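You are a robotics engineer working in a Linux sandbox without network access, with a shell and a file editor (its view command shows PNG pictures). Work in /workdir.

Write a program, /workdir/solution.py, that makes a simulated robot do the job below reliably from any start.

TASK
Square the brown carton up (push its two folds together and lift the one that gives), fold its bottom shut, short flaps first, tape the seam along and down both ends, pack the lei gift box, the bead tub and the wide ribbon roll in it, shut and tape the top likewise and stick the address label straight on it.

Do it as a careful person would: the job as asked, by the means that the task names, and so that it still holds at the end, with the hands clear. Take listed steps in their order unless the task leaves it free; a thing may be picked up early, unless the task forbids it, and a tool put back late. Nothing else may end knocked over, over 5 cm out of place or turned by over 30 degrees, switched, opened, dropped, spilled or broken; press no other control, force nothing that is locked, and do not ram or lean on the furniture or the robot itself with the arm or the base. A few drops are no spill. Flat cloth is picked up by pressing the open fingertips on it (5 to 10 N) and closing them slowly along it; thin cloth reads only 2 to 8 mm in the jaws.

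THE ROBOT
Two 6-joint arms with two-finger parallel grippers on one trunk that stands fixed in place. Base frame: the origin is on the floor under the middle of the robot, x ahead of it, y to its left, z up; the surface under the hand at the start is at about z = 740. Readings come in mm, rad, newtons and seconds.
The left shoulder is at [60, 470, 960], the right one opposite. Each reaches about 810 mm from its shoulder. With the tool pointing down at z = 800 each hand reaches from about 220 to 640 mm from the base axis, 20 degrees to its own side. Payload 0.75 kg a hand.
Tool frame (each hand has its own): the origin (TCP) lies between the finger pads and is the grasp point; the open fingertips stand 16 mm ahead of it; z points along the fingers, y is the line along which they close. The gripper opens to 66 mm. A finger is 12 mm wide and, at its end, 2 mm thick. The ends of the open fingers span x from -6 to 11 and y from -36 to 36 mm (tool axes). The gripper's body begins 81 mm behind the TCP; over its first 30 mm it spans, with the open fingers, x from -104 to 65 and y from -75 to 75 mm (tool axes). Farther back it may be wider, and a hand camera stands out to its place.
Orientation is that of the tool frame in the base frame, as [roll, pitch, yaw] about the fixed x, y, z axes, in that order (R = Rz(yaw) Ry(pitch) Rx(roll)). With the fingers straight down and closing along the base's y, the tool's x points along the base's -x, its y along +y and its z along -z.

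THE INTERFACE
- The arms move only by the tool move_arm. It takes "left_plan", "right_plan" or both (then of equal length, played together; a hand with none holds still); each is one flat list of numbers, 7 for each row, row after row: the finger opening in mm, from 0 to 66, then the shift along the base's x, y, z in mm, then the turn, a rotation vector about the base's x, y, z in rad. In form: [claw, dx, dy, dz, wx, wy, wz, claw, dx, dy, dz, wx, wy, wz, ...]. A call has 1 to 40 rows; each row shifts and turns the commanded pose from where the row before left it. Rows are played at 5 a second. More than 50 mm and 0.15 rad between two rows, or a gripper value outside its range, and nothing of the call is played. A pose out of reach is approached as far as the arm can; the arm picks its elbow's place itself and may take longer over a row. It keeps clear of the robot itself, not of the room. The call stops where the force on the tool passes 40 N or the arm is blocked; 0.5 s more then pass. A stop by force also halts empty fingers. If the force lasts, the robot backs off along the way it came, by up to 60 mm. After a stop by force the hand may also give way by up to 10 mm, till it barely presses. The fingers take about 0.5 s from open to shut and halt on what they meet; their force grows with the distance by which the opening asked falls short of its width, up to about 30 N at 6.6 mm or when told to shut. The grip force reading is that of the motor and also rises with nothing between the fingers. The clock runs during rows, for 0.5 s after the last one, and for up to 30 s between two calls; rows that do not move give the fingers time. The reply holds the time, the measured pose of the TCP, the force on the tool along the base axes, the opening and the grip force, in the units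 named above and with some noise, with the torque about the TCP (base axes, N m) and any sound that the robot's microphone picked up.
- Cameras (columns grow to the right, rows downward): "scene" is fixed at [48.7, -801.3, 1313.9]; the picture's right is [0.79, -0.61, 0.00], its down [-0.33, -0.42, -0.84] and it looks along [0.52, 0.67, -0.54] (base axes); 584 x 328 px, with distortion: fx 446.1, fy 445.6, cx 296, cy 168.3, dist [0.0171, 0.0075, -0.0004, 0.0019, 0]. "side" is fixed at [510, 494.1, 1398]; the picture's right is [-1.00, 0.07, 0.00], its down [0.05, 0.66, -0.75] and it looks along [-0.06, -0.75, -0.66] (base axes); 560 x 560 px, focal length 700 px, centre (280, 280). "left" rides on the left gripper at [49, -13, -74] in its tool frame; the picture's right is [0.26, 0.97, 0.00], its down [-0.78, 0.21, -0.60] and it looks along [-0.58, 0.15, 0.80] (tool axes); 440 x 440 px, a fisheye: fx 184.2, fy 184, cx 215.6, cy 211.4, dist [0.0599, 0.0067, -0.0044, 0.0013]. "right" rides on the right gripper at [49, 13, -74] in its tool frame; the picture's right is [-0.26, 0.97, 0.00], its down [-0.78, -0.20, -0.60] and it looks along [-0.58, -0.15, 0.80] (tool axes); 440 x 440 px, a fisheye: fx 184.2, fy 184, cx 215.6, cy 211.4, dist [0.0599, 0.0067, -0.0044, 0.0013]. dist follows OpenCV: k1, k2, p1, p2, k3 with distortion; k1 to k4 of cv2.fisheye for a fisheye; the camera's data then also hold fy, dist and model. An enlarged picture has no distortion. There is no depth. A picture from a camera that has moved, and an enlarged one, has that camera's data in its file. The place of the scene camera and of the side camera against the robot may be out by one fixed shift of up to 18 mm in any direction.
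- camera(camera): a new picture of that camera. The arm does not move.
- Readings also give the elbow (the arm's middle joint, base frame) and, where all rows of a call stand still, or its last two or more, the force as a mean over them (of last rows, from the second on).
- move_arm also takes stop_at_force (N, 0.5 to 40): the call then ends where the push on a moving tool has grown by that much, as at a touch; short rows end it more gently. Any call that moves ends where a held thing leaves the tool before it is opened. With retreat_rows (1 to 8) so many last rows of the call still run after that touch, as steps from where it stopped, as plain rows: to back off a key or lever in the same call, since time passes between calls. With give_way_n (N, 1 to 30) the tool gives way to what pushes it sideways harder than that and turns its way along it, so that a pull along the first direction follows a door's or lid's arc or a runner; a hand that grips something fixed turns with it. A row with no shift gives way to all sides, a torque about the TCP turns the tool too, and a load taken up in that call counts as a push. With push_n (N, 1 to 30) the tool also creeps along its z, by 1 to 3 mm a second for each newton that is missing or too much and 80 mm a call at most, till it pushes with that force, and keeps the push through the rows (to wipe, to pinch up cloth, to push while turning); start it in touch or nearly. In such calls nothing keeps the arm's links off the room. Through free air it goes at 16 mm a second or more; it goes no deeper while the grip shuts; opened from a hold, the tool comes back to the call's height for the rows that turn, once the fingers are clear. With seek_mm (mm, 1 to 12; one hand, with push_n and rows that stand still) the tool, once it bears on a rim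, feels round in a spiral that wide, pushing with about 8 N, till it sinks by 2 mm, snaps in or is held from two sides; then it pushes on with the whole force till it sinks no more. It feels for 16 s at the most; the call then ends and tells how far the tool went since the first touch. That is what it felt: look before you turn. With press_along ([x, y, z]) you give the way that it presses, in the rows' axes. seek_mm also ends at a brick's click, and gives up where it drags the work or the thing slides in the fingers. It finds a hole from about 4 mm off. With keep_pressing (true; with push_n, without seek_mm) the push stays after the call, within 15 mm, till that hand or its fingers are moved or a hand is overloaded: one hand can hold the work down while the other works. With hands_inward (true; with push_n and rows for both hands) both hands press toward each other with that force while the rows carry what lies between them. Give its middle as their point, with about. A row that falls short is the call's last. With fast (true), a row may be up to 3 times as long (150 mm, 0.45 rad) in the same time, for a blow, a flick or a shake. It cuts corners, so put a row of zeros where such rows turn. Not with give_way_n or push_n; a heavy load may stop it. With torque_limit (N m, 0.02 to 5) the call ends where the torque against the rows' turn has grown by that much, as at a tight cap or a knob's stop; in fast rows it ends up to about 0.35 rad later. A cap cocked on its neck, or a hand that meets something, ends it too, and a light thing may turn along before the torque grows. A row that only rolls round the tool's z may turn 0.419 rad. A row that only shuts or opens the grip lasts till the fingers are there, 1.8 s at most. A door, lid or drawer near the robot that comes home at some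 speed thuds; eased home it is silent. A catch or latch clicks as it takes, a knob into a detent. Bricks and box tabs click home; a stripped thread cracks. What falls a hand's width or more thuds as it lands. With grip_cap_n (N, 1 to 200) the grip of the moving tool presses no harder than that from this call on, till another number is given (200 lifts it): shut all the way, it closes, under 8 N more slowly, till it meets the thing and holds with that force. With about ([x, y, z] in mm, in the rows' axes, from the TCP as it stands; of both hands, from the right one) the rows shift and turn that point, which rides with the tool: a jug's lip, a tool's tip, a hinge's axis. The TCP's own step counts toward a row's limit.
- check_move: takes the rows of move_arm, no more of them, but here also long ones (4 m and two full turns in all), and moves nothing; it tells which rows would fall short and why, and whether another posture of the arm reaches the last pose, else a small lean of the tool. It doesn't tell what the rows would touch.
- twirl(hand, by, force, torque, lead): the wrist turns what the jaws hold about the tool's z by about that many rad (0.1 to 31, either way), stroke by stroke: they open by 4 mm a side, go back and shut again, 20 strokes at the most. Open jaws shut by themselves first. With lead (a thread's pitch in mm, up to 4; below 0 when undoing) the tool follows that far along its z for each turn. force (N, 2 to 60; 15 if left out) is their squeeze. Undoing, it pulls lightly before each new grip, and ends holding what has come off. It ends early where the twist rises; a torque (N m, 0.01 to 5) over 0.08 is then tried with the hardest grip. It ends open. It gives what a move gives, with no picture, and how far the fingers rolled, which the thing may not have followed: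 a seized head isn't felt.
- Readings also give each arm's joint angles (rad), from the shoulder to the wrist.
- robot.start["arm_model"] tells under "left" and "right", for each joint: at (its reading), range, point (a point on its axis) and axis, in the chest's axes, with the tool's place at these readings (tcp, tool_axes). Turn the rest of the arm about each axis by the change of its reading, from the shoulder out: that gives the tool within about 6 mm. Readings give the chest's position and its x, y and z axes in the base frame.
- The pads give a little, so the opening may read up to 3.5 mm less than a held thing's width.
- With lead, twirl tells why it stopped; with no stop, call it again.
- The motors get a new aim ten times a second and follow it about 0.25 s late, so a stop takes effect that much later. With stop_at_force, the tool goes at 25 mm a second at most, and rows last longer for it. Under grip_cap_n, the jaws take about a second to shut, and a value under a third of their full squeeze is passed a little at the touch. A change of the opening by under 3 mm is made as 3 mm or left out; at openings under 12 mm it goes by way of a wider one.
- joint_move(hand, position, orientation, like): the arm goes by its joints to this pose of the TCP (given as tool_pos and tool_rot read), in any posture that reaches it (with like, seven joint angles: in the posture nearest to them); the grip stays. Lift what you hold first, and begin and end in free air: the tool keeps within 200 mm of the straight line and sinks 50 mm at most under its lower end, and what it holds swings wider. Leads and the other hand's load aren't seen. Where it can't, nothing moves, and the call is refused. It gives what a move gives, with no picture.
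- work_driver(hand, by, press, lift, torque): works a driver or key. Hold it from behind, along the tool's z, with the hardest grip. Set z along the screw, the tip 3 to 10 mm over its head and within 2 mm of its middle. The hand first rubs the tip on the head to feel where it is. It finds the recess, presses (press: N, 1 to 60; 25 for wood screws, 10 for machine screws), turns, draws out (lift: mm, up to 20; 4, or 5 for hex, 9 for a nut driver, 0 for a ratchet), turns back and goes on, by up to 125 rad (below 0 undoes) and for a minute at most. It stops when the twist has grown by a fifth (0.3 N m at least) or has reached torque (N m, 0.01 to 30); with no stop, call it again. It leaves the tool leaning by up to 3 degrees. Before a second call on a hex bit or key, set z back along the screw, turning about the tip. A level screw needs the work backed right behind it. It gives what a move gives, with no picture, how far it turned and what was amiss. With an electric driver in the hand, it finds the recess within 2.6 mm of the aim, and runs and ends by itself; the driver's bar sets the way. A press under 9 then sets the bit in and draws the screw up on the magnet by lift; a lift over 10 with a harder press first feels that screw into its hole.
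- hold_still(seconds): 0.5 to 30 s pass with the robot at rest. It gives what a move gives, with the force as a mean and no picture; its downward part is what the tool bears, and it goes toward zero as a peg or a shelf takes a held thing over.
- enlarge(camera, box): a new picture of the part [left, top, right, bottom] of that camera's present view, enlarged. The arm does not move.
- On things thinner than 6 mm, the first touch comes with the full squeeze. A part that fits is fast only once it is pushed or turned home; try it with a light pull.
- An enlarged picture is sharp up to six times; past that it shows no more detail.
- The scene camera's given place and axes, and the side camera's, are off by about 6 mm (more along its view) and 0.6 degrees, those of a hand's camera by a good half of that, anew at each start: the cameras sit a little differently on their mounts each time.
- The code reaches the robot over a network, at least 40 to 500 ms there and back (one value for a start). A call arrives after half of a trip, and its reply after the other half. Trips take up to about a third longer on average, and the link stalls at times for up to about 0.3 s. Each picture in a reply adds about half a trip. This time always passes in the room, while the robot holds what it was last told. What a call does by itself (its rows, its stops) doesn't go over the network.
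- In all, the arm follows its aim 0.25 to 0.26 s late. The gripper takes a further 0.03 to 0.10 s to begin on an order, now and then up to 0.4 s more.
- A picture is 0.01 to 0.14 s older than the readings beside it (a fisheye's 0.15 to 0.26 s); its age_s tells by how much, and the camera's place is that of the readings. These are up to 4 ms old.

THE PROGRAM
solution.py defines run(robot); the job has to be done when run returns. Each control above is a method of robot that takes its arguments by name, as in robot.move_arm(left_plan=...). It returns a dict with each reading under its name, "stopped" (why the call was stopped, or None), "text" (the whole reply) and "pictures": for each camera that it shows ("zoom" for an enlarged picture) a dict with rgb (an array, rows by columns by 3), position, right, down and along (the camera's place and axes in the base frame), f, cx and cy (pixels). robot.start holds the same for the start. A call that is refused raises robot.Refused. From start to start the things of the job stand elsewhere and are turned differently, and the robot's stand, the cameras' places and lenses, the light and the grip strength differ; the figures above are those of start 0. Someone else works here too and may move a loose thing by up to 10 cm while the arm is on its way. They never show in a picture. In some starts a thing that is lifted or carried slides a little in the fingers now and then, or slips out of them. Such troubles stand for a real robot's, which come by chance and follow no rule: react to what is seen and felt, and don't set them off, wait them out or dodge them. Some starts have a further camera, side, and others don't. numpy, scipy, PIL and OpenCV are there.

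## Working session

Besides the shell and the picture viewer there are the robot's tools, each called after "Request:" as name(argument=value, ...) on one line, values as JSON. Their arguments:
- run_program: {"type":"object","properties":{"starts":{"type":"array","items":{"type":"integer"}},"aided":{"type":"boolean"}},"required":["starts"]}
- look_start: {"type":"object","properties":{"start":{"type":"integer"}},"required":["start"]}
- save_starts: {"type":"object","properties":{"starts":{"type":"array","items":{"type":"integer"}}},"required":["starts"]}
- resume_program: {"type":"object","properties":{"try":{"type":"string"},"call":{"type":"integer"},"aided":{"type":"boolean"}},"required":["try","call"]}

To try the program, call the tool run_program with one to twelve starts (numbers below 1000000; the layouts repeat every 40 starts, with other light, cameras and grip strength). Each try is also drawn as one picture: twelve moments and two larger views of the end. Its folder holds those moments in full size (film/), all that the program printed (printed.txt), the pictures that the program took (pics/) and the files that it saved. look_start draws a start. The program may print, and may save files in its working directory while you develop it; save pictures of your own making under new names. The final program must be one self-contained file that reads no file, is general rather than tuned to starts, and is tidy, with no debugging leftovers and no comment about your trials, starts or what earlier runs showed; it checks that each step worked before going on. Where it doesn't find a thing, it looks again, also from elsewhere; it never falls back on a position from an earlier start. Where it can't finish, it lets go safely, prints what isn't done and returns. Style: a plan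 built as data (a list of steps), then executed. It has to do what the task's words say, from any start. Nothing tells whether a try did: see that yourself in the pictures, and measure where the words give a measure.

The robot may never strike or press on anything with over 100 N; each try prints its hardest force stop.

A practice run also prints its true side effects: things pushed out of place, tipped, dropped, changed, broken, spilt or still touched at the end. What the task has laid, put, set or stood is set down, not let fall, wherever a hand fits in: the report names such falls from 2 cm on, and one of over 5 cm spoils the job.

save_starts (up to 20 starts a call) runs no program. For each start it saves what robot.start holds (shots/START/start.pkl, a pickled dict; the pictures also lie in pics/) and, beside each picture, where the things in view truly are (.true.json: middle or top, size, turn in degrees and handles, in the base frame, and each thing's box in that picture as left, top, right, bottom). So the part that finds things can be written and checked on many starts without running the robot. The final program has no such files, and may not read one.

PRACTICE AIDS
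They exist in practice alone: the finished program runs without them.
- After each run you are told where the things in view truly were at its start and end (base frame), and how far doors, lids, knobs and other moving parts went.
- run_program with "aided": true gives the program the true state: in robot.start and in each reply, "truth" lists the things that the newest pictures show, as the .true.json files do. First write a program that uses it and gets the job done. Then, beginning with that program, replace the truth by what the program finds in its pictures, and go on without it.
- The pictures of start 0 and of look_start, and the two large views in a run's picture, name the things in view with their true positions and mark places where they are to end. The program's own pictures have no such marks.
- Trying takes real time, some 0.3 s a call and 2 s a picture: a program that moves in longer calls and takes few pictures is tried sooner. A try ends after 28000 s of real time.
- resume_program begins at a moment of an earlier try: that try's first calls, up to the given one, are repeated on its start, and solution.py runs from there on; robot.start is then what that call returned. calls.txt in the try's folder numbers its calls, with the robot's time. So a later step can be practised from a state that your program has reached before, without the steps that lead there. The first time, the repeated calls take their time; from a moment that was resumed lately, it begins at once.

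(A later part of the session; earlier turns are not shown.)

```bash
cd /workdir && sed -n 1,430p src/f_job.py
```

```text
from e_eyes import *
from functools import partial

# ---------------------------------------------------------------- the job

TIP = vec(2, 0, 16)                       # the middle of the fingers' ends, in the tool frame
NAIL = vec(7, 0, 16)                      # their corner on the camera's side
GRIPPING = 40                             # fingertips that lean farther than this slide on card
GAPING, PIN_MOMENT = 20, 1150             # how far it stays open once prised; what holds it down then (N mm)
KEPT, OVERBENT = 0.6, 154                 # a flap keeps this part of the angle that it was bent to
WORK_SPOTS = grid(range(340, 441, 10), range(-320, -139, 10), range(-74, -40, 3))   # x, y, yaw for taping
WORK_SPOT, WORK_LEEWAY = (390, -190, -53), (80, 80, 16)
TURNING_SPOTS = grid(range(340, 501, 20), range(-350, -99, 25), range(-110, -49, 10))
SHORT_FLAP, LONG_FLAP = {"left": 3, "right": 1}, {"left": 2, "right": 0}
# Where the goods go in the carton: all in its middle, where the short flaps pass them when they are creased.
PACKED = {"gift box": Frame((0, 0, -29.5), rot_z(90)), "ribbon roll": Frame((0, 31, 9.5), rot_z(90)),
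          "bead tub": Frame((0, -29, 12.5), rot_z(90))}


# The roller's strokes: along the carton, up it, the handle's slant, and the push in these two directions.
# It goes round the corners unpressed, since the soft arm would slip off them.
WALL_RUN, TOP_RUN, FREE = END + ROLLER_RADIUS, TOP + ROLLER_RADIUS, (0, 0)
TAPE_START = [
    [(WALL_RUN + 14, TOP - 40, -58, FREE)],
    [(WALL_RUN, TOP - 40, -58, FREE), (WALL_RUN, TOP - 40, -58, (-6, 0))],
    [(WALL_RUN, TOP - 23, -58, (-6, 1))],
    [(WALL_RUN, TOP - 8, -58, (-6, 0))],
    [(WALL_RUN + 2, TOP - 4, -58, FREE), (WALL_RUN + 1, TOP_RUN + 8, -50, (0, 1))],
    [(END - 20, TOP_RUN + 8, -30, (-1, 0))],
    [(END - 20, TOP_RUN, -20, (-1, -8))],
    [(60, TOP_RUN, -5, (-1, -8))],
    [(30, TOP_RUN, 0, (-1, -8))]]
TAPE_TOP = [
    [(-20, TOP_RUN, 5, (-1.5, -8))],
    [(-65, TOP_RUN, 10, (-1.5, -8))],
    [(-END + 10, TOP_RUN, 12, (-1.5, -8))],
    [(-END + 6, TOP_RUN + 6, 20, (-1, 1)), (-WALL_RUN - 8, TOP_RUN + 3, 64, (-2, 1))],
    [(-WALL_RUN - 8, TOP - 12, 70, (-1, 0))]]
TAPE_END = [
    [(-WALL_RUN, TOP - 12, 70, (6, 0))],
    [(-WALL_RUN, TOP - 48, 66, (6, -3))],
    [(-WALL_RUN - 4, TOP - 48, 65, FREE), (-WALL_RUN - 75, TOP - 20, 32, FREE)]]
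# Where the left hand may hold meanwhile: its opening, and its places across the carton.
TAPE_RUN = [(66, 0, TAPE_START), (0, (52, 58), TAPE_TOP), (0, (0, 15, 30), TAPE_END)]

LABELLED = Frame((0, 33, TOP))   # where the label goes: lengthwise on the far half of the top
LABEL_FREE = 100                 # how much of it stands out of the fingers


def touching(at, R, way, grip=0):
    """The tool pose whose foremost fingertip edge along a way lies on the surface through a point."""
    reach = np.abs(way @ R) @ vec(5, 2 + grip / 2, 0)
    return placed(TIP, at - np.multiply.outer(reach, way), R)


def moved(aim, shift, grip=None):
    """The same aim at another place, with no push."""
    return Aim(aim.pose.shifted(shift), aim.grip if grip is None else grip, carton=aim.carton, flip=aim.flip)


def backed(aim, distance):
    return moved(aim, aim.pose.way(0, 0, -distance))


def each(paths, pick):
    return {hand: pick(path) for hand, path in paths.items()}


def corner(carton):
    """A lying carton's near left corner on the table, with x along its near edge and z up."""
    return carton.wall(0) @ Frame((-WALLS[0][0] / 2, -CARD / 2, WALLS[0][1] / 2 + FLAP), rot_x(-90))


def standing(carton, x, y, yaw, turn=0):
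    """A carton set down elsewhere, turned about its length."""
    return carton.set_down(Frame((x, y, 0), rot_z(yaw - carton.pose.yaw) @ carton.pose.R @ rot_x(turn)))


def quarter(carton):
    """The carton's next turn: first its near end, the bottom, goes up; once that is shut, it goes back and on down."""
    return 90 if carton.upper == SHUT else -90


def folded(carton, flaps, angle):
    return replace(carton, upper=tuple(angle if i in flaps else old for i, old in enumerate(carton.upper)))


def pinching(carton, i, x, tilt, roll, reach=32):
    """The aim that has the open fingers round a flap."""
    return Aim(carton.flap(i) @ placed(TIP, points(x, 0, reach), lean(180, tilt, roll)), 40, carton=carton)


def on_flap(carton, i, stages, grip, place, heading, last_heading, tilt, last_tilt, roll):
    """Aims on a flap's outer face, or with forces below zero on its inner one.

    Each stage gives the flap's angle, the distance from its crease, the force and the gap.
    """
    aims, side = [], np.sign(sum(stage[2] for stage in stages))
    for angle, reach, force, gap in stages:
        flap, part = carton.flap(i, angle), np.clip(abs(angle) / 60 - 0.5, 0, 1)
        R = lean(bearing(side * carton.wall(i).R[:, 1]) + heading + part * (last_heading - heading),
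                 tilt + part * (last_tilt - tilt), roll)
        at = flap(0, -side * (CARD / 2 + gap), reach) + carton.pose.way(place, 0, 0)
        aims.append(Aim(touching(at, R, side * flap.R[:, 1], grip), grip, force * flap.R[:, 1], folded(carton, [i], angle)))
    return aims


class Job:
    def __init__(self, robot):
        self.arms = Arms(robot)
        self.room = Room(self.arms)
        self.eyes = Eyes(self.arms, self.room)
        self.put_back = None   # sets down again what a hand has picked up

    @property
    def carton(self):
        return self.room.carton

    def on_table(self, at):
        """How far places lie inside the table's edge."""
        return self.eyes.poses["table"].inverse()(at)[..., 0]

    def clearances(self, carton):
        """How far a carton is from the other things, and how far inside the table's edge."""
        edges = np.concatenate([outlines(block)[2] for block in carton.blocks()])
        others = self.room.blocks(without=("table", "carton"))
        return vec(min(block.distance(edges).min() for block in others), self.on_table(edges).min())

    def keep_free(self, carton, gap=12, overhang=35):
        self.room.allow(min(self.clearances(carton) + (-gap, overhang)), "carton")

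    def approach(self, **aims):
        """Bring the hands up to the carton, and make sure that it is still there."""
        self.room.travel(**aims)
        self.arms.settle(*aims)
        seen, quality = self.eyes.see_carton(self.eyes.snap(*aims), self.carton)
        ends = [carton.wall(0)((-110, 110), 0, 0) for carton in (seen, self.carton)]
        if quality < 0.6 or length(ends[0] - ends[1]).max() > 22:
            raise Trouble("the carton is not where it was")

    def check_flaps(self, flaps, low, high=120):
        self.eyes.find_carton()
        if not all(low < self.carton.upper[i] < high for i in flaps):
            raise Trouble("a flap has not stayed folded")

    def let_go(self, **aims):
        """Ease the hands' pushes and part the fingers, so that they drag nothing along, and draw them back."""
        paths = {}
        for hand, aim in aims.items():
            arm = self.arms[hand]
            eased = Aim(arm.pose.shifted(-5 * unit(arm.aim.push - 0.1 * UP)), arm.aim.grip)
            paths[hand] = [eased] + [moved(each, 0, max(each.grip, 12)) for each in [eased] * 3 + [aim]]
        self.arms.move(**paths, speed=80)

    def park(self, *hands):
        self.room.travel(**{hand: PARKED[hand] for hand in hands})

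    def recover(self):
        """Take the hands off whatever they touch, and set down what they still hold."""
        self.arms.rest(0.5)
        for hand, arm in reversed(self.arms.arm.items()):
            if arm.width < arm.holds - 8:
                arm.empty()
                self.put_back = None
            here = Aim(arm.pose, 0 if arm.holds else max(arm.aim.grip, 30 * (arm.width > 1.2)))
            with suppress(Trouble):
                self.arms.move(**{hand: [here, here, moved(here, 30 * UP - here.pose.way(0, 0, 55))]}, speed=60)
        put_back, self.put_back = self.put_back, None
        if put_back:
            put_back()

    def survey(self):
        self.eyes.survey()
        self.gun_home = self.eyes.poses["gun"]

    # ------------------------------------------------------------ moving the carton over the table

    def stages_to(self, goal):
        """The carton on its way to a goal; it first draws aside where it would brush something."""
        needed = min(self.clearances(self.carton)[0], 5)
        for aside in (0, 15, 30):
            first = self.carton.pose.shifted((0, -aside, 0))
            stages = [replace(self.carton, pose=first.toward(goal.pose, part)) for part in np.linspace(0, 1, 7)]
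            if all(self.clearances(stage)[0] >= needed for stage in stages[1:-1]):
                return [self.carton] * (aside > 0) + stages[::3]
        raise Trouble("the carton has no room")

    def drag_plan(self, goal):
        def path(along, across, heading, tilt, roll):
            aims = [Aim(corner(carton) @ touching(points(along, across, 8), lean(heading, tilt, roll), -UP), 50, -9 * UP,
                        carton) for carton in stages]
            return [moved(aims[0], 50 * UP)] + aims + [moved(aims[-1], 50 * UP)]

        stages = self.stages_to(goal)
        paths, options = {}, grid((28, 60), (35, 80, 130), range(-15, 76, 15), (0, 12, 24, 36), 0)
        if abs(goal.pose.yaw - self.carton.pose.yaw) > 0.01:
            paths["left"] = self.room.choose("left", path, options, options.T @ (1, -1, 0, 3, 0) / 300, [], flips=[1])
        options = grid(205 if paths else 180, 126, range(90, 181, 15), (0, 10, 20), 0)
        paths["right"] = self.room.choose("right", path, options, options.T @ (0, 0, -1, 3, 0) / 300,
                                          paths.get("left", []), flips=[1])
        return paths

    def drag(self, goal):
        """Press the flat carton and draw it over the table; it takes both hands to turn it."""
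        def drawing(path):
            pull = 3.5 * unit(path[-2].pose.p - path[1].pose.p + 1e-6)
            return [replace(aim, push=aim.push + pull) for aim in path[1:-1]]

        paths = self.drag_plan(goal)
        self.approach(**each(paths, lambda path: path[0]))
        self.arms.move(**each(paths, lambda path: [moved(path[1], 4 * UP), path[1]]), speed=40)
        self.arms.move(**each(paths, drawing), speed=50, turn=15, wait=2)
        self.let_go(**each(paths, lambda path: path[-1]))
        self.room.carton = goal

    def slide_plan(self, goal):
        def path(reach, *hold):
            first, *_, last = aims = [pinching(carton, i, *hold, reach) for carton in stages]
            return [backed(first, 65)] + aims + [backed(last, 65)]

        stages = self.stages_to(goal)
        if goal.pose.R[2, 2] < 0.5:
            i, options = 1, grid((44, 50, 56), (-40, -20, 0), range(40, 61, 5), (0, 180))
        elif goal.upper[0] > 25:
            i, options = 2, grid((48, 56), (-85, -92), range(-75, -44, 10), (0, 180))
        else:
            i, options = 0, grid(32, 0, range(0, 26, 5), (0, 180))
        return self.room.choose("right", path, options, options[0] / 20, [])

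    def slide(self, goal):
        """Pinch a flap of the squared carton and draw it over the table."""
        over, *way, away = self.slide_plan(goal)
        self.park("left")
        self.approach(right=over)
        self.arms.move(right=way[0], speed=70)
        self.arms.squeeze("right", 15)
        self.arms.move(right=[moved(aim, 3 * UP, 0) for aim in way], speed=60, turn=25)
        self.arms.settle("right", within=3)
        self.arms.move(right=[moved(way[-1], 0, 0)] + way[-1:] * 3 + [away])
        self.room.carton = goal

    def bring(self, spots, then, best=None, leeway=(300, 300, 80)):
        """Draw the carton to a spot where then(carton) finds room: near the best one, or else near where it is."""
        def plan(x, y, yaw, moving):
            carton = standing(self.carton, x, y, yaw)
            if moving:
                self.keep_free(carton, *(0, 90) if flat else (12, 35))
            then(carton)
            if moving:
                (self.drag_plan if flat else self.slide_plan)(carton)

        for attempt in range(5):
            here, flat = vec(*self.carton.pose.p[:2], self.carton.pose.yaw), self.carton.angle < 9
            choices = np.c_[[*here, 0], np.r_[spots, np.ones_like(spots[:1])]]
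            cost = choices[3] * (length((choices[:3].T - (best or here)) / leeway) + (0.6 if flat else 2) + attempt)
            *spot, moving = self.room.best_spot(plan, choices, cost, 150 if flat else 45)
            if not moving:
                return
            (self.drag if flat else self.slide)(standing(self.carton, *spot))
            self.eyes.find_carton()
        raise Trouble("the carton does not slide")

    def ready(self, *plans):
        """Look at the standing carton, see to it that it is where some plans work, and give the first of them."""
        self.eyes.find_carton()
        self.bring(WORK_SPOTS, lambda carton: [plan(carton) for plan in plans[::-1]], WORK_SPOT, WORK_LEEWAY)
        return plans[0](self.carton)

    # ------------------------------------------------------------ squaring the carton

    def pin_plan(self, carton):
        """How the left hand pins the lowest flap, which stands out a little from the one on it,
        and how the right holds the flat carton till then."""
        def pin(along, slant, across, up, forward=0, down=0):
            pose = placed(NAIL, points(along, across, up), aimed(points(slant, 0.48, -1), (0, 1, 0)))
            return Aim(frame @ pose, 0, frame.way(0, forward, -down), carton)

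        def on_top(heading, tilt):
            return [Aim(frame @ touching(vec(200, 160, 11), lean(heading, tilt), -UP), 60, -10 * UP, carton)]

        room, frame, options = self.room, corner(carton), grid((95, 80, 65), (0.25, 0.4, 0.55, 0.68))
        room.allow(self.on_table(frame(80, -13, 0)) - 14, "left hand")
        left = room.choose("left", lambda *o: [pin(*o, 5, 4), pin(*o, -13, 4)], options, options[1] - options[0] / 50,
                           [], flips=[1])
        along, slant = room.chosen
        hold, = room.choose("right", on_top, grid((150, 180), (0, 15)), 0, left, flips=[1])
        return partial(pin, along, slant), PIN_MOMENT / along, hold

    def inside_plan(self, carton):
        """How the left hand reaches into the carton, once it gapes, to hold its lower wall down."""
        def path(along, *way):
            aims = [Aim(corner(carton) @ touching(points(along, across, up), lean(*way), -UP), 0, carton=carton)
                    for across, up in ((-28, 200), (-26, 90), (-18, 10), (12, 7), (12, 3), (15, 3))]
            return aims + [replace(aims[4], carton=carton.opened(angle)) for angle in range(30, 131, 20)]

        options = grid((110, 95, 80, 65), range(50, 91, 10), (44, 48, 52), range(-30, 51, 10))
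        *way_in, on = self.room.choose("left", path, options, abs(options[3]) / 60 - options[0] / 30, [], flips=[1])[:5]
        return way_in + [replace(on, push=-PIN_MOMENT / self.room.chosen[0] * UP)]

    def lift_plan(self, carton):
        """How the right hand's lower finger gets under the wall that rises."""
        def lift(heading, tilt, roll, angle, reach, up=0, push=(-2, 0, 0)):
            at = vec(217, 22, 4 + up) + rot_y(-angle) @ (reach, 0, -3)
            return Aim(frame @ placed(points(0, -np.sign(roll) * 25, TIP[2]), at, lean(heading, tilt, roll)), 50, frame.way(push))

        frame, options = corner(carton), grid(range(160, 221, 10), (53, 56), (90, -90))
        self.room.choose("right", lambda *o: [lift(*o, *stage) for stage in ((0, 180), (45, 140), (90, 133), (130, 133))],
                         options, abs(options.T - (180, 56, 90)) @ (0.015, 0.1, 0.002), [], ("carton",), [1])
        return partial(lift, *self.room.chosen)

    def squaring_plan(self, carton):
        self.keep_free(carton.opened(130), 0, 99)
        inside = self.on_table(corner(carton)((356, 389), 22, 0))
        self.room.allow(max(inside.min(), -inside.max()) - 12, "right hand")
        for plan in (self.pin_plan, self.lift_plan):
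            plan(carton)
        self.inside_plan(carton.opened(GAPING))

    def prise(self):
        """Pin the carton's lower layer, and lift its right fold till the creases give."""
        arms, carton = self.arms, self.carton
        (pin, force, hold), lift = self.pin_plan(carton), self.lift_plan(carton)
        nail = lambda: corner(carton).inverse()(arms["left"].pose(NAIL))
        self.approach(left=pin(-13, 55), right=moved(hold, 55 * UP))
        arms.move(left=pin(-13, 12), right=moved(hold, 9 * UP), speed=80)
        arms.move(left=pin(-13, 0, down=3), right=hold, speed=20)
        table, rise = nail()[2], 5
        level = arms["right"].pose.p[2] - hold.pose.p[2] - 2
        for _ in range(5):
            arms.move(left=pin(-13, table + rise), speed=20)
            arms.settle("left", within=1)
            arms.move(left=pin(5, table + rise, 1.5), speed=15)
            arms.move(left=pin(nail()[1], table, 1.5, 4), speed=15)
            _, across, up = nail()
            note("pin", table, level, rise, across, up - table)
            if 1.2 < up - table < 5 and across < 9:
                break
            rise += 2 if up - table <= 1.2 else -2
            arms.move(left=pin(across - 5, up + 4), speed=20)
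        else:
            raise Trouble("the fingertips find no hold on the carton's lower layer")
        arms.move(left=Aim(push=corner(carton).way(0, 1, -force)), right=moved(hold, 60 * UP))
        level -= 4 * (self.on_table(corner(carton)(356, 22, 0)) < 0)
        self.room.travel(right=lift(0, 172, 50, 0 * UP))
        arms.move(right=lift(0, 172, level + 9, 0 * UP), speed=60)
        arms.move(right=[lift(0, reach, level, (-1.5, 0, -1.5)) for reach in (170, 139)], speed=15)
        arms.move(right=[lift(angle, 138, level) for angle in range(5, 66, 5)], speed=30, wait=30)
        note("see")
        arms.move(right=[lift(angle, 140, level, 0 * UP) for angle in range(60, 9, -10)], speed=60)
        self.let_go(left=pin(-30, 50), right=lift(10, 185, 25, 0 * UP))
        self.room.carton = carton.opened(GAPING)

    def overbend(self):
        """Hold the lower wall down from inside, and push the folds so far past square that they spring back to it."""
        arms, carton = self.arms, self.carton
        left, lift, first = self.inside_plan(carton), self.lift_plan(carton), max(carton.angle - 9, 2)
        self.approach(left=left[1], right=lift(first, 185, 15, 0 * UP))
        arms.move(left=left[2:4], right=lift(first, 175, 0, 0 * UP), speed=50)
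        arms.move(left=left[-1], speed=20)
        arms.move(right=[lift(angle, 133) for angle in np.linspace(first, 130, 16)], speed=55)
        note("see")
        arms.rest(12)
        arms.move(right=[lift(angle, 133, 0, 0 * UP) for angle in range(120, 49, -10)] + [lift(50, 185, 0, 0 * UP)],
                  speed=70)
        self.let_go(left=left[2])
        arms.move(left=[moved(aim, 0, 25) for aim in left[1::-1]], speed=100)
        note("see")
        self.room.carton = carton.opened(85)

    def square(self):
        self.eyes.find_carton()
        if self.carton.angle < 9:
            places = range(380, 521, 5), range(-360, -119, 10)
            self.bring(grid(*places, self.carton.pose.yaw), lambda carton: self.room.allow(
                710 - length(corner(carton)(28, 35, 0) - SHOULDER["left"]), "left arm"))
            self.bring(grid(*places, range(-118, -81, 4)), self.squaring_plan)
            self.prise()
            self.eyes.find_carton()
        if 9 <= self.carton.angle < 70:
            self.overbend()
            self.eyes.find_carton()
        if self.carton.angle < 70:
            raise Trouble("the carton has not opened")

    # ------------------------------------------------------------ turning the carton

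    def carry_plan(self, start, x, y, yaw, rough=False):
        grip, goal, stages = 56, vec(x, y, start.pose.yaw + wrap(yaw - start.pose.yaw), quarter(start)), [start]
        for stage in np.linspace((*start.pose.p[:2], start.pose.yaw, 0), goal, 3 if rough else 9):
            carton = standing(replace(start, angle=90), *stage)
            stages.append(replace(carton, pose=carton.pose.shifted(22 * UP)))
        stages.append(carton)
        for carton in stages[:1:-1]:
            self.keep_free(carton, *(12, 35) if carton is stages[-1] else (5, 99))

        def path(hand, across, along, roll, tip):
            def on(carton, off=0, force=0):
                inward = carton.pose.way(1 if hand == "left" else -1, 0, 0)
                at = carton.wall(SHORT_FLAP[hand])(0, -CARD / 2, 0) + carton.pose.way(0, across, along) - off * inward
                R = aimed(inward, carton.pose.R[:, 2]) @ rot_z(roll) @ rot_y(tip)
                return Aim(touching(at, R, inward), grip, force * inward, carton)
            return [on(start, 28)] + [on(carton, 0, 9) for carton in stages] + [on(stages[-1], 28)]

        options = grid((-40, -20, 0, 20, 40), range(-20, 21, 10), range(0, 360, 30), (-9, 0, 9))
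        across, along, roll, tip = options
        spread = np.abs([np.sin(np.radians(roll)), np.cos(np.radians(roll))]) * grip / 2
        fits = (abs(across) + spread[0] < 64) & (abs(along) + spread[1] <= 29)
        if abs(start.angle - 90) > 9:
            fits &= spread[0] < 1
        paths, cost = {}, abs(across) / 400 + abs(along) / 100 + abs(tip) / 120
        for hand in HANDS:
            paths[hand] = self.room.choose(hand, partial(path, hand), options[:, fits], cost[fits], [])
            fits &= (across == self.room.chosen[0]) & (along == self.room.chosen[1])
        return paths

    def carry(self, spots, cost, then):
        """Clamp the carton's ends, give it a quarter turn, and set it down where then(carton) finds room."""
        def plan(*spot):
            then(standing(replace(self.carton, angle=90), *spot, quarter(self.carton)))
            self.carry_plan(self.carton, *spot, rough=True)

        paths = self.carry_plan(self.carton, *self.room.best_spot(plan, spots, cost))
        self.approach(**each(paths, lambda path: path[0]))
        self.arms.move(**each(paths, lambda path: [moved(path[1], 0), path[1]]), speed=30, wait=1)
        self.arms.move(**each(paths, lambda path: path[2:-2]), speed=80, turn=30)
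        note("see")
        self.arms.move(**each(paths, lambda path: [path[-2], moved(path[-2], 0), path[-1]]), speed=35)
        carton = paths["left"][-1].carton
        self.room.carton = carton.renamed() if carton.pose.R[2, 2] < -0.5 else carton
```

```bash
cd /workdir && sed -n 431,860p src/f_job.py
```

```text
    def turning_plan(self, carton):
        self.carry_plan(carton, *carton.pose.p[:2], carton.pose.yaw, rough=True)

    def stand_on_end(self):
        self.eyes.find_carton()
        if self.carton.pose.R[2, 2] < 0.5:
            self.bring(TURNING_SPOTS, self.turning_plan)
            self.carry(WORK_SPOTS, length((WORK_SPOTS.T - WORK_SPOT) / WORK_LEEWAY), self.short_flaps_plan)
            self.eyes.find_carton()

    def turn_over(self):
        for _ in range(2):
            self.eyes.find_carton()
            cost = length((TURNING_SPOTS.T - (*self.carton.pose.p[:2], self.carton.pose.yaw)) / (250, 250, 80))
            if self.carton.pose.R[2, 2] < 0.5:
                self.carry(TURNING_SPOTS, cost, lambda carton: None)
            elif self.carton.upper == SHUT:
                self.carry(TURNING_SPOTS, cost, self.turning_plan)
        self.eyes.find_carton()

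    # ------------------------------------------------------------ folding the flaps

    def short_flaps_plan(self, carton):
        """How the hands push the short flaps in together, their level pads keeping the limp tube square,
        and how each then straddles an end wall and pinches its flap so far down that it springs back to level."""
        def straddling(i, tilt, roll):
            R, aims = lean(bearing(carton.wall(i).R[:, 1]), tilt, roll), []
            for angle, grip, force in ((23, 66, 0), (55, 66, 0), (80, 66, 3), (105, 66, 5), (128, 56, 5), (OVERBENT, 25, 3)):
                at = carton.flap(i, angle)(0, -CARD / 2, 43)
                aims.append(Aim(placed(points(TIP[0], np.sign(roll) * grip / 2, TIP[2]), at, R), grip, -force * UP,
                                folded(carton, [i], angle + 6)))
            return aims

        stages = [(0, 52, 0, 18), (0, 52, 0, 0)] + [(a, 52, min(4, a / 8), 0) for a in np.linspace(14, 82, 6)]
        options, choose = grid(0, 0, 0, (92, 86, 80, 74), (80, 72, 64), (0, 180)), self.room.choose
        return [{hand: choose(hand, partial(on_flap, carton, i, stages, 56), options, abs(options[3] - 86) / 60, [])
                 for hand, i in SHORT_FLAP.items()},
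                {hand: choose(hand, partial(straddling, i), grid((24, 27, 30), (-90, 90)), 0, [])
                 for hand, i in SHORT_FLAP.items()}]

    def fold_short_flaps(self):
        arms = self.arms
        for step, (speed, rows, rest) in enumerate([(45, 15, 48), (35, 30, 92)]):
            paths = self.ready(self.short_flaps_plan)[step]
            if min(self.carton.upper[1::2]) > rest - 12:
                continue
            self.approach(**each(paths, lambda path: path[0]))
            arms.move(**each(paths, lambda path: path[1:5]), speed=speed)
            note("lag", *[length(arm.pose(TIP) - arm.aim.pose(TIP)) for arm in arms.arm.values()])
            if step == 0 and max(length(arm.pose(TIP) - arm.aim.pose(TIP)) for arm in arms.arm.values()) > 26:
                self.let_go(**each(paths, lambda path: path[0]))
                self.spread_flaps(min(self.carton.upper[2] / KEPT, -22))
                raise Trouble("the short flaps were caught on a long one")
            arms.move(**each(paths, lambda path: path[5:]), speed=speed, wait=rows)
            note("see")
            arms.move(**each(paths, lambda path: [moved(aim, 0) for aim in path[-2::-1]]), speed=60)
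            self.room.carton = folded(self.carton, (1, 3), rest)
        self.check_flaps((1, 3), 80)

    def bending_plan(self, hand, angle, carton, beside=()):
        """How a hand pinches its long flap, bends it to an angle, and lets it spring back."""
        def path(reach, *hold):
            first, *bent, last = (pinching(folded(carton, [i], each), i, *hold, reach)
                                  for each in (*np.linspace(carton.upper[i], angle, 8), KEPT * angle))
            return [backed(first, 65), first] + [replace(aim, grip=0, push=-5 * UP) for aim in bent] + [last, backed(last, 70)]

        i = LONG_FLAP[hand]
        options = grid((42, 50), (60, 70), range(40, 86, 5), (0, 180)) if i else grid(36, -10, range(0, 26, 5), (0, 180))
        return self.room.choose(hand, path, options, options[2] / 100, list(beside))

    def bend(self, **paths):
        arms = self.arms
        self.park(*(hand for hand in HANDS if hand not in paths))
        self.approach(**each(paths, lambda path: path[0]))
        arms.move(**each(paths, lambda path: path[1]), speed=70)
        for hand in paths:
            arms.squeeze(hand)
        note("see")
        arms.move(**each(paths, lambda path: [replace(path[2], pose=path[1].pose)] + path[2:-2]), speed=40, turn=25, wait=20)
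        note("see")
        arms.move(**each(paths, lambda path: [moved(path[-2], 0, 0)] + path[-2:-1] * 4 + path[-1:]), speed=80)

    def spreading_plan(self, angle, carton):
        right = self.bending_plan("right", -24, carton)
        return dict(right=right, left=self.bending_plan("left", angle, carton, right))

    def spread_flaps(self, angle):
        """Bend the near long flap out a little and the far one by an angle, so that their twists on the carton cancel."""
        self.bend(**self.ready(partial(self.spreading_plan, angle)))
        self.room.carton = folded(folded(self.carton, [0], -12), [2], KEPT * angle)
        self.check_flaps([2], -90, KEPT * angle + 14)

    def fold_far_flap(self):
        """The far long flap is pinched, since a push would slide or tip the carton."""
        self.bend(left=self.ready(partial(self.bending_plan, "left", 78), self.near_flap_plan, self.taping_plan))
        self.room.carton = folded(self.carton, [2], KEPT * 78)
        self.check_flaps([2], 30)

    def near_flap_plan(self, carton):
        choose, first = self.room.choose, min(carton.upper[0], 20)
        stages = [(40, 50, 0, 18)] + [(a, 50, (a - 40) / 10, 0) for a in range(40, 91, 10)] + [(90, 50, 18, 0)]
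        options = grid(-45, range(0, 76, 15), (45, 60, 75), (30, GRIPPING), (30, 35, GRIPPING), range(0, 360, 20))
        left = choose("left", partial(on_flap, carton, 2, stages, 0), options, (options[1] + options[4]) / 300, [])
        stages = [(first, 64, 0, 18), (first, 64, 1, 0)] + [(a, 64 - a / 6, 3.5, 0) for a in np.linspace(first + 15, 90, 6)]
        options = grid((-40, -20, 0, 20), 0, 0, range(20, 80, 10), range(0, 70, 10), 0)
        return left, choose("right", partial(on_flap, left[-1].carton, 0, stages, 60), options, options[0] / 200, left[-1:])

    def fold_near_flap(self):
        """The left hand holds the carton down by its far flap while the right folds the near one."""
        arms, (left, right) = self.arms, self.ready(self.near_flap_plan, self.taping_plan)
        self.approach(left=left[0], right=right[0])
        arms.move(left=left[1:], speed=45)
        arms.move(right=right, left=[replace(left[-1], push=left[-1].push - aim.push * (1, 1, 0)) for aim in right],
                  speed=45, wait=20)
        note("see")
        self.let_go(left=moved(left[-1], self.carton.pose.way(-20, 5, 80)),
                    right=moved(right[-1], self.carton.pose.way(0, -15, 75)))
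        self.room.carton = folded(self.carton, (0, 2), 52)
        self.check_flaps([0], 30)

    # ------------------------------------------------------------ packing

    def holding(self, item, at, heading, tilt, offset, roll, carton=None):
        """Aims over and round an item that stands at a place, with its length along a heading."""
        grasp = placed(vec(2, 0, 6), points(offset, 0, item.size[2] / 2 - 12), lean(0, tilt, roll))
        aim = Aim(Frame(at, rot_z(heading)) @ grasp, 66, carton=carton)
        return [moved(aim, 60 * UP), aim]

    def transfer_plan(self, hand, name, item, goal, tilts, offsets, carton=None):
        """The heading, tilt, offset and roll with which a hand can take an item and set it at a goal."""
        def path(heading, *hold):
            return (self.holding(item, item.pose.p, heading, *hold, carton)
                    + self.holding(item, goal.p, goal.yaw, *hold, carton))

        options = grid(item.pose.yaw + np.arange(0, 360, 15 if item.round else 180), tilts, offsets, (0, 180))
        self.room.choose(hand, path, options, abs(options[1]) / 200 + abs(options[2]) / 100, [], (name,), [1])
        return self.room.chosen

    def transfer(self, hand, name, goal, plan, height):
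        """Take an item and let it down from a height to a goal."""
        room, arms, arm, (heading, *hold) = self.room, self.arms, self.arms[hand], plan

        def set_down(pose, height):
            place = self.holding(item, pose.p, pose.yaw, *hold)[1]
            room.travel(**{hand: moved(place, height * UP, 0)})
            arms.settle(hand)
            arms.move(**{hand: moved(place, 12 * UP, 0)}, speed=80)
            arms.settle(hand)
            arms.move(**{hand: moved(place, 0, 0)}, speed=30)
            note("see")
            if arm.width < arm.holds - 8 or length(arm.pose.p - place.pose.p) > 12:
                raise Trouble(f"the {name} has not come to its place")
            arm.empty()
            self.put_back = None
            self.eyes.put(name, pose)
            arms.move(**{hand: [place] * 4 + [moved(place, height * UP)]})

        item = room.things[name][0]
        room.travel(**{hand: self.holding(item, item.pose.p, heading, *hold)[0]})
        item = replace(item, pose=self.eyes.confirm(name, hand))
        heading += 0 if item.round else wrap(item.pose.yaw - heading, 180)
        over, grasp = self.holding(item, item.pose.p, heading, *hold)
        arms.move(**{hand: moved(grasp, 30 * UP)}, speed=80)
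        arms.settle(hand)
        arms.move(**{hand: grasp}, speed=50)
        if abs(arms.squeeze(hand, 8) - item.size[1]) > 6:
            arms.move(**{hand: [grasp] * 4 + [over]})
            raise Trouble(f"the {name} is not in the fingers")
        in_hand, reach = grasp.pose.inverse() @ item.pose, (item.size[0] - item.size[1]) / 2
        arm.cargo, arm.holds = np.array([(*in_hand(x, 0, 0), 28) for x in (-reach, 0, reach)]), item.size[1]
        self.put_back = partial(set_down, Frame(item.pose.p, rot_z(heading)), 60)
        del room.things[name]
        arms.move(**{hand: moved(over, 0, 0)}, speed=80)
        set_down(goal, height)

    def packing_plan(self, name, item, carton):
        return self.transfer_plan("right", name, item, carton.pose @ PACKED[name], range(-24, 17, 4),
                                  0 if item.round else (0, 10, 20), carton)

    def passing_plan(self, name, carton):
        """Where the right hand cannot take an item: the spot where the left sets it down for it, and how."""
        room, item = self.room, self.room.things[name][0]
        with room.trying():
            self.packing_plan(name, item, carton)
            return None
        x, y, yaw = grid(range(280, 461, 20), range(-120, 101, 20), -60 if item.round else range(-180, -29, 15))
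        spots = Frame(points(x, y, TABLE_Z + item.size[2] / 2), rot_z(yaw))
        reach = (item.size[0] - item.size[1]) / 2
        balls = np.stack([np.c_[spots(along, 0, 0), np.full(len(x), 30)] for along in (-reach, 0, reach)])
        free = np.minimum(distances(balls, room.blocks(carton, (name, "table"))), self.on_table(balls[..., :3]) - 30).min(0)
        far = np.max([length(spots.p - shoulder) for shoulder in SHOULDER.values()], 0)
        merit = np.minimum(free, 60) - far - abs(yaw + 90) / 3
        for i in [i for i in np.argsort(-merit) if free[i] > 14 and far[i] < 660][:30:2]:
            with room.trying():
                spot = Frame(spots.p[i], spots.R[i])
                self.packing_plan(name, replace(item, pose=spot), carton)
                return spot, self.transfer_plan("left", name, item, spot, range(0, 31, 10), 0, carton)
        raise Trouble(f"there is no free place to pass the {name} on")

    def pack(self, name):
        if name not in self.room.things:
            self.eyes.seek(name, HANDS[int(self.eyes.poses[name].p[1] < 0)])
        if passing := self.ready(partial(self.passing_plan, name)):
            self.park("right")
            self.transfer("left", name, *passing, 60)
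        plan = self.packing_plan(name, self.room.things[name][0], self.carton)
        self.park("left")
        self.transfer("right", name, self.carton.pose @ PACKED[name], plan, 172 - PACKED[name].p[2])
        self.eyes.locate(self.eyes.snap("right"), name, self.eyes.poses[name])
        del self.room.things[name]

    # ------------------------------------------------------------ taping

    def grip_gun(self, roll, force, *later):
        """Shut the right hand on the gun's handle; gives the tool's pose in the gun's axes."""
        def path(guns, turn):
            grasps = [Aim(gun @ Frame(GUN_GRIP, lean(turn, 0, roll)), 60) for gun in guns]
            return [moved(grasps[0], 65 * UP)] + grasps

        def plan(gun):
            turns = grid(range(-16, 17))
            return self.room.choose("right", partial(path, (gun, *later)), turns, abs(turns[0]) / 5, None, ("gun",), [1])

        if "gun" not in self.room.things:
            self.eyes.seek("gun", "right")
        self.room.travel(right=plan(self.eyes.poses["gun"])[0])
        grasp = plan(self.eyes.confirm("gun", "right"))[1]
        self.arms.move(right=moved(grasp, 40 * UP), speed=60)
        self.arms.settle("right")
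        self.arms.move(right=grasp, speed=60)
        if abs(self.arms.squeeze("right", force) - HANDLE_WIDTH) > 6:
            raise Trouble("the gun's handle is not in the fingers")
        return self.eyes.poses["gun"].inverse() @ grasp.pose

    def release_gun(self, gun):
        here = Aim(self.arms["right"].aim.pose, 60)
        self.eyes.put("gun", gun)
        self.arms.move(right=[here] * 4 + [moved(here, 70 * UP)])

    def shift_gun(self, goal):
        """Slide the gun over the table."""
        self.park("left")
        for _ in range(3):
            start = self.eyes.poses["gun"]
            if length(start.p - goal.p) < 12 and abs(wrap(start.yaw - goal.yaw)) < 10:
                return
            hold = self.grip_gun(0, 200, goal)
            self.arms.move(right=[Aim((gun @ hold).shifted(3 * UP), 0) for gun in (self.eyes.poses["gun"], goal)], speed=60)
            self.arms.settle("right", within=3)
            self.release_gun(goal)
            self.eyes.confirm("gun", "right")
        raise Trouble("the gun does not slide")

    def clear_gun(self):
        """Slide the gun to the right as far as there is room, so that a hand fits beside the carton."""
        home = self.gun_home
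        for y in range(-680, int(home.p[1]) - 25, 20):
            goal = Frame((max(home.p[0], 420), y, home.p[2]))
            balls = np.c_[goal(GUN_BALLS[:, :3]), GUN_BALLS[:, 3]]
            if distances(balls, self.room.blocks(without=("gun", "table"))).min() > 30:
                return self.shift_gun(goal)

    def restore_gun(self):
        """Slide the gun back to its place, or as near to that as the carton lets it."""
        for aside in range(0, 36, 5):
            goal = self.gun_home.shifted((0, -aside, 0))
            if distances(np.c_[goal(GUN_BALLS[:, :3]), GUN_BALLS[:, 3]], self.carton.blocks()).min() > 5:
                break
        self.shift_gun(goal)

    def take_gun(self):
        """Lift the gun with a light grip, so that it swivels nose down till its handle rests on the hand."""
        self.grip_gun(180, 12)
        grasp = moved(self.arms["right"].aim, 0, 0)
        self.put_back = partial(self.lay_gun_down, self.eyes.poses["gun"], grasp)
        del self.room.things["gun"]
        self.hold_gun(GUN_HELD)
        self.arms.move(right=moved(grasp, 190 * UP), speed=70, wait=2)
        self.arms.squeeze("right")
        self.gun_hanging = self.eyes.gun_in_hand(GUN_HELD)
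        self.hold_gun(self.gun_hanging)

    def hold_gun(self, in_hand):
        right, self.gun_in_hand = self.arms["right"], in_hand
        right.contact, right.load, right.load_at = in_hand(ROLLER), GUN_WEIGHT, in_hand(GUN_ROLL)
        right.cargo, right.holds = np.column_stack([in_hand(GUN_BALLS[:, :3]), GUN_BALLS[:, 3]]), HANDLE_WIDTH

    def lay_gun_down(self, gun, grasp):
        """Let the gun down nose first, so that it swivels back to level in the fingers."""
        self.room.travel(right=moved(grasp, 190 * UP))
        self.arms.move(right=moved(grasp, 30 * UP), speed=70)
        self.arms["right"].empty()
        self.put_back = None
        self.arms.move(right=grasp, speed=30)
        self.release_gun(gun)

    def stroke(self, carton, legs):
        """The aims that have the roller over the seam, with the handle slanting the way that it goes.
        The hand keeps its attitude if the gun swivels, since that only brings the roller to lie flat."""
        box, upright = carton.pose, np.array([[0, 1, 0], [0, 0, -1], [-1, 0, 0]]) @ self.gun_hanging.R.T
        return [Aim(box @ placed(self.gun_in_hand(ROLLER), (x, 0, z) + self.felt + self.lead, rot_y(-slant) @ upright), 0,
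                    box.way(push[0], 0, push[1])) for x, z, slant, push in legs]

    def taping_plan(self, carton):
        """Make sure that the gun can run over a carton, and give the left hand's holds."""
        self.gun_hanging, self.felt, self.lead = GUN_HELD, np.zeros(3), np.zeros(3)
        self.hold_gun(GUN_HELD)
        try:
            aims = self.stroke(carton, [legs[-1] for legs in TAPE_START + TAPE_TOP + TAPE_END])
            self.room.choose("right", lambda _: aims, grid(0), 0, [], ("carton", "gun"), [1])
            holds = [self.press_top(carton, *part) for part in TAPE_RUN]
        finally:
            self.arms["right"].empty()
        if carton.lower != SHUT:
            self.turning_plan(replace(carton, upper=SHUT))
        return holds

    def roll(self, strokes, hold):
        """Follow strokes of the roller. What it misses along a push tells where the carton is; what it misses
        where it is free to go is made up for by aiming beyond. A stroke that has left the seam is made again."""
        def lifted(x, z, slant, push):
            return (*(x, z) - 6 * unit(push), slant, FREE)

        right, box = self.arms["right"], self.carton.pose.inverse()
        for stroke in strokes:
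            x, z, _, push = end = stroke[-1]
            pressed = np.abs((push[0], 0, push[1])) > 4
            again = [lifted(*end), lifted(*self.rolled[:3], push), self.rolled, end] if pressed.any() else [end]
            for legs in [stroke] + [again] * 3:
                aims = self.stroke(self.carton, legs)
                self.arms.move(right=aims, left=[replace(hold, push=hold.push - aim.push * (0.6, 0.6, 0)) for aim in aims],
                               speed=55, turn=28, wait=1)
                self.hold_gun(self.eyes.gun_in_hand(self.gun_in_hand))
                miss = (x, 0, z) + self.felt - box(right.pose(right.contact))
                note("roll", vec(x, z), miss, self.lead, self.felt)
                if length(miss * pressed) > 16:
                    raise Trouble("the roller is not on the carton")
                lag = box.way(right.aim.pose(right.contact) - right.pose(right.contact))
                self.lead = self.lead + 0.7 * (lag - self.lead) * ~pressed
                self.felt = self.felt - miss * pressed * (1, 0, 0.5)
                if abs(miss[1]) < 7 and (pressed.any() or length(miss) < 7):
                    break
            self.rolled = end

    def press_top(self, carton, grip, places, strokes):
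        """Left-hand aims over and on the carton's top, as near its middle as the gun's strokes allow."""
        box, beside = carton.pose, self.stroke(carton, sum(strokes, []))

        def path(x, y, heading, tilt, roll):
            aim = Aim(touching(box(x, y, TOP), lean(box.yaw + heading, tilt, roll), -UP), grip, -18 * UP,
                      replace(carton, upper=SHUT))
            return [moved(aim, 65 * UP if grip else 38 * UP)] + [aim] * len(beside)

        options = grid(range(-85, -24, 10), places, range(-20, 21, 10) if grip else range(-75, 1, 15),
                       range(20, GRIPPING + 1, 10), range(0, 360, 180 if grip else 20))
        x, y, heading = options[:3]
        cost = abs(heading) * grip / 6600 + (y - x) / 100
        return self.room.choose("left", path, options, cost, [beside[0]] + beside)[:2]

    def tape(self):
        """Run tape up one end, along the seam and down the other, while the left hand holds the carton."""
        holds = self.ready(self.taping_plan)
        self.take_gun()
        self.room.travel(right=self.stroke(self.carton, [(WALL_RUN + 25, TOP - 34, -58, FREE)])[0])
        for (grip, _, strokes), (over, on) in zip(TAPE_RUN, holds):
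            self.approach(left=over)
            self.arms.move(left=[replace(on, push=on.push * grip / 200), on], speed=50)
            self.room.carton = on.carton
            self.roll(strokes, on)
            note("see")
            self.let_go(left=over)
        self.park("left")
        self.put_back()
        if not self.eyes.sees_tape():
            raise Trouble("the tape has a gap")

    # ------------------------------------------------------------ labelling

    def label_plan(self, label, turn, roll):
        """How the left hand takes the label by the end that stands out, and how it swings it down about its other end."""
        def pinch(frame, tilt, grip):
            return Aim(frame @ placed(TIP, vec(LABEL[0] / 2 - LABEL_FREE, 0, 0), lean(turn, tilt, roll)), grip)

        def taking(tilt):
            aims = [pinch(label @ Frame((x, 0, z)), tilt, grip) for x, z, grip in ((-45, 40, 66), (-40, 8, 26), (0, 0, 26))]
            return aims + [moved(aims[-1], (-110, 0, z), 0) for z in (50, 100)]

        def laying(tilt):
            droop = np.radians(84 - 0.7 * tilt)
            stages = [(LABEL_FREE * (1 - np.cos(part * droop)), LABEL_FREE * np.sin(part * droop) + gap, 0)
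                      for part, gap in ((1, 40), (1, 10), (0.85, 0), (0.45, 0), (0, 7))]
            stages += [(0, 7, 10), (-12, 8, 10), (-40, 14, 10), (-70, 60, 10)]
            return [pinch(self.carton.pose @ LABELLED @ Frame(points(x, 0, z)), tilt, grip) for x, z, grip in stages]

        return [self.room.choose("left", path, tilts, abs(tilts[0] - 64) / 12, None, ("label",))
                for path, tilts in ((taking, grid(range(55, 71, 3))), (laying, grid(range(43, 68, 3))))]

    def stick_label(self):
        """Draw the label off its backing, lay it on free end first, and press it on."""
        def dab(x, tilt, roll):
            aim = Aim(self.carton.pose @ LABELLED @ touching(vec(x, 0, 0), lean(180, tilt, roll), -UP), 44, -6 * UP)
            return [moved(aim, 15 * UP), moved(aim, 0), aim, aim, aim, moved(aim, 15 * UP)]

        arms, room, holds = self.arms, self.room, grid(range(-25, 26, 5), (90, -90))
        self.eyes.find_carton()
        self.park("right")
        hold = room.best_spot(partial(self.label_plan, self.eyes.poses["label"]), holds, abs(holds[0]) / 12)
        room.travel(left=self.label_plan(self.eyes.poses["label"], *hold)[0][0])
        (_, before, pinch, *away), way = self.label_plan(self.eyes.confirm("label", "left"), *hold)
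        arms.move(left=before, speed=80)
        arms.settle("left")
        arms.move(left=pinch, speed=40)
        arms.settle("left")
        arms.squeeze("left")
        arms.move(left=away, speed=40)
        note("see")
        room.travel(left=way[0])
        arms.move(left=way[1])
        arms.settle("left")
        arms.move(left=way[2:5], speed=30, wait=1)
        note("see")
        first = room.choose("right", lambda *o: dab(0, *o) + dab(45, *o), grid((10, 20, 30), (0, 180)))
        rest = [aim for x in (20, -22, -46) for aim in dab(x, *room.chosen)]
        room.travel(right=moved(first[0], 20 * UP))
        arms.move(right=first[:-1], speed=50)
        arms.move(left=way[5:6] * 5 + way[6:], speed=30)
        arms.move(right=first[-1:] + rest + [moved(rest[-1], 60 * UP)], speed=50)
        self.eyes.sees_label(self.carton.pose @ LABELLED)
```

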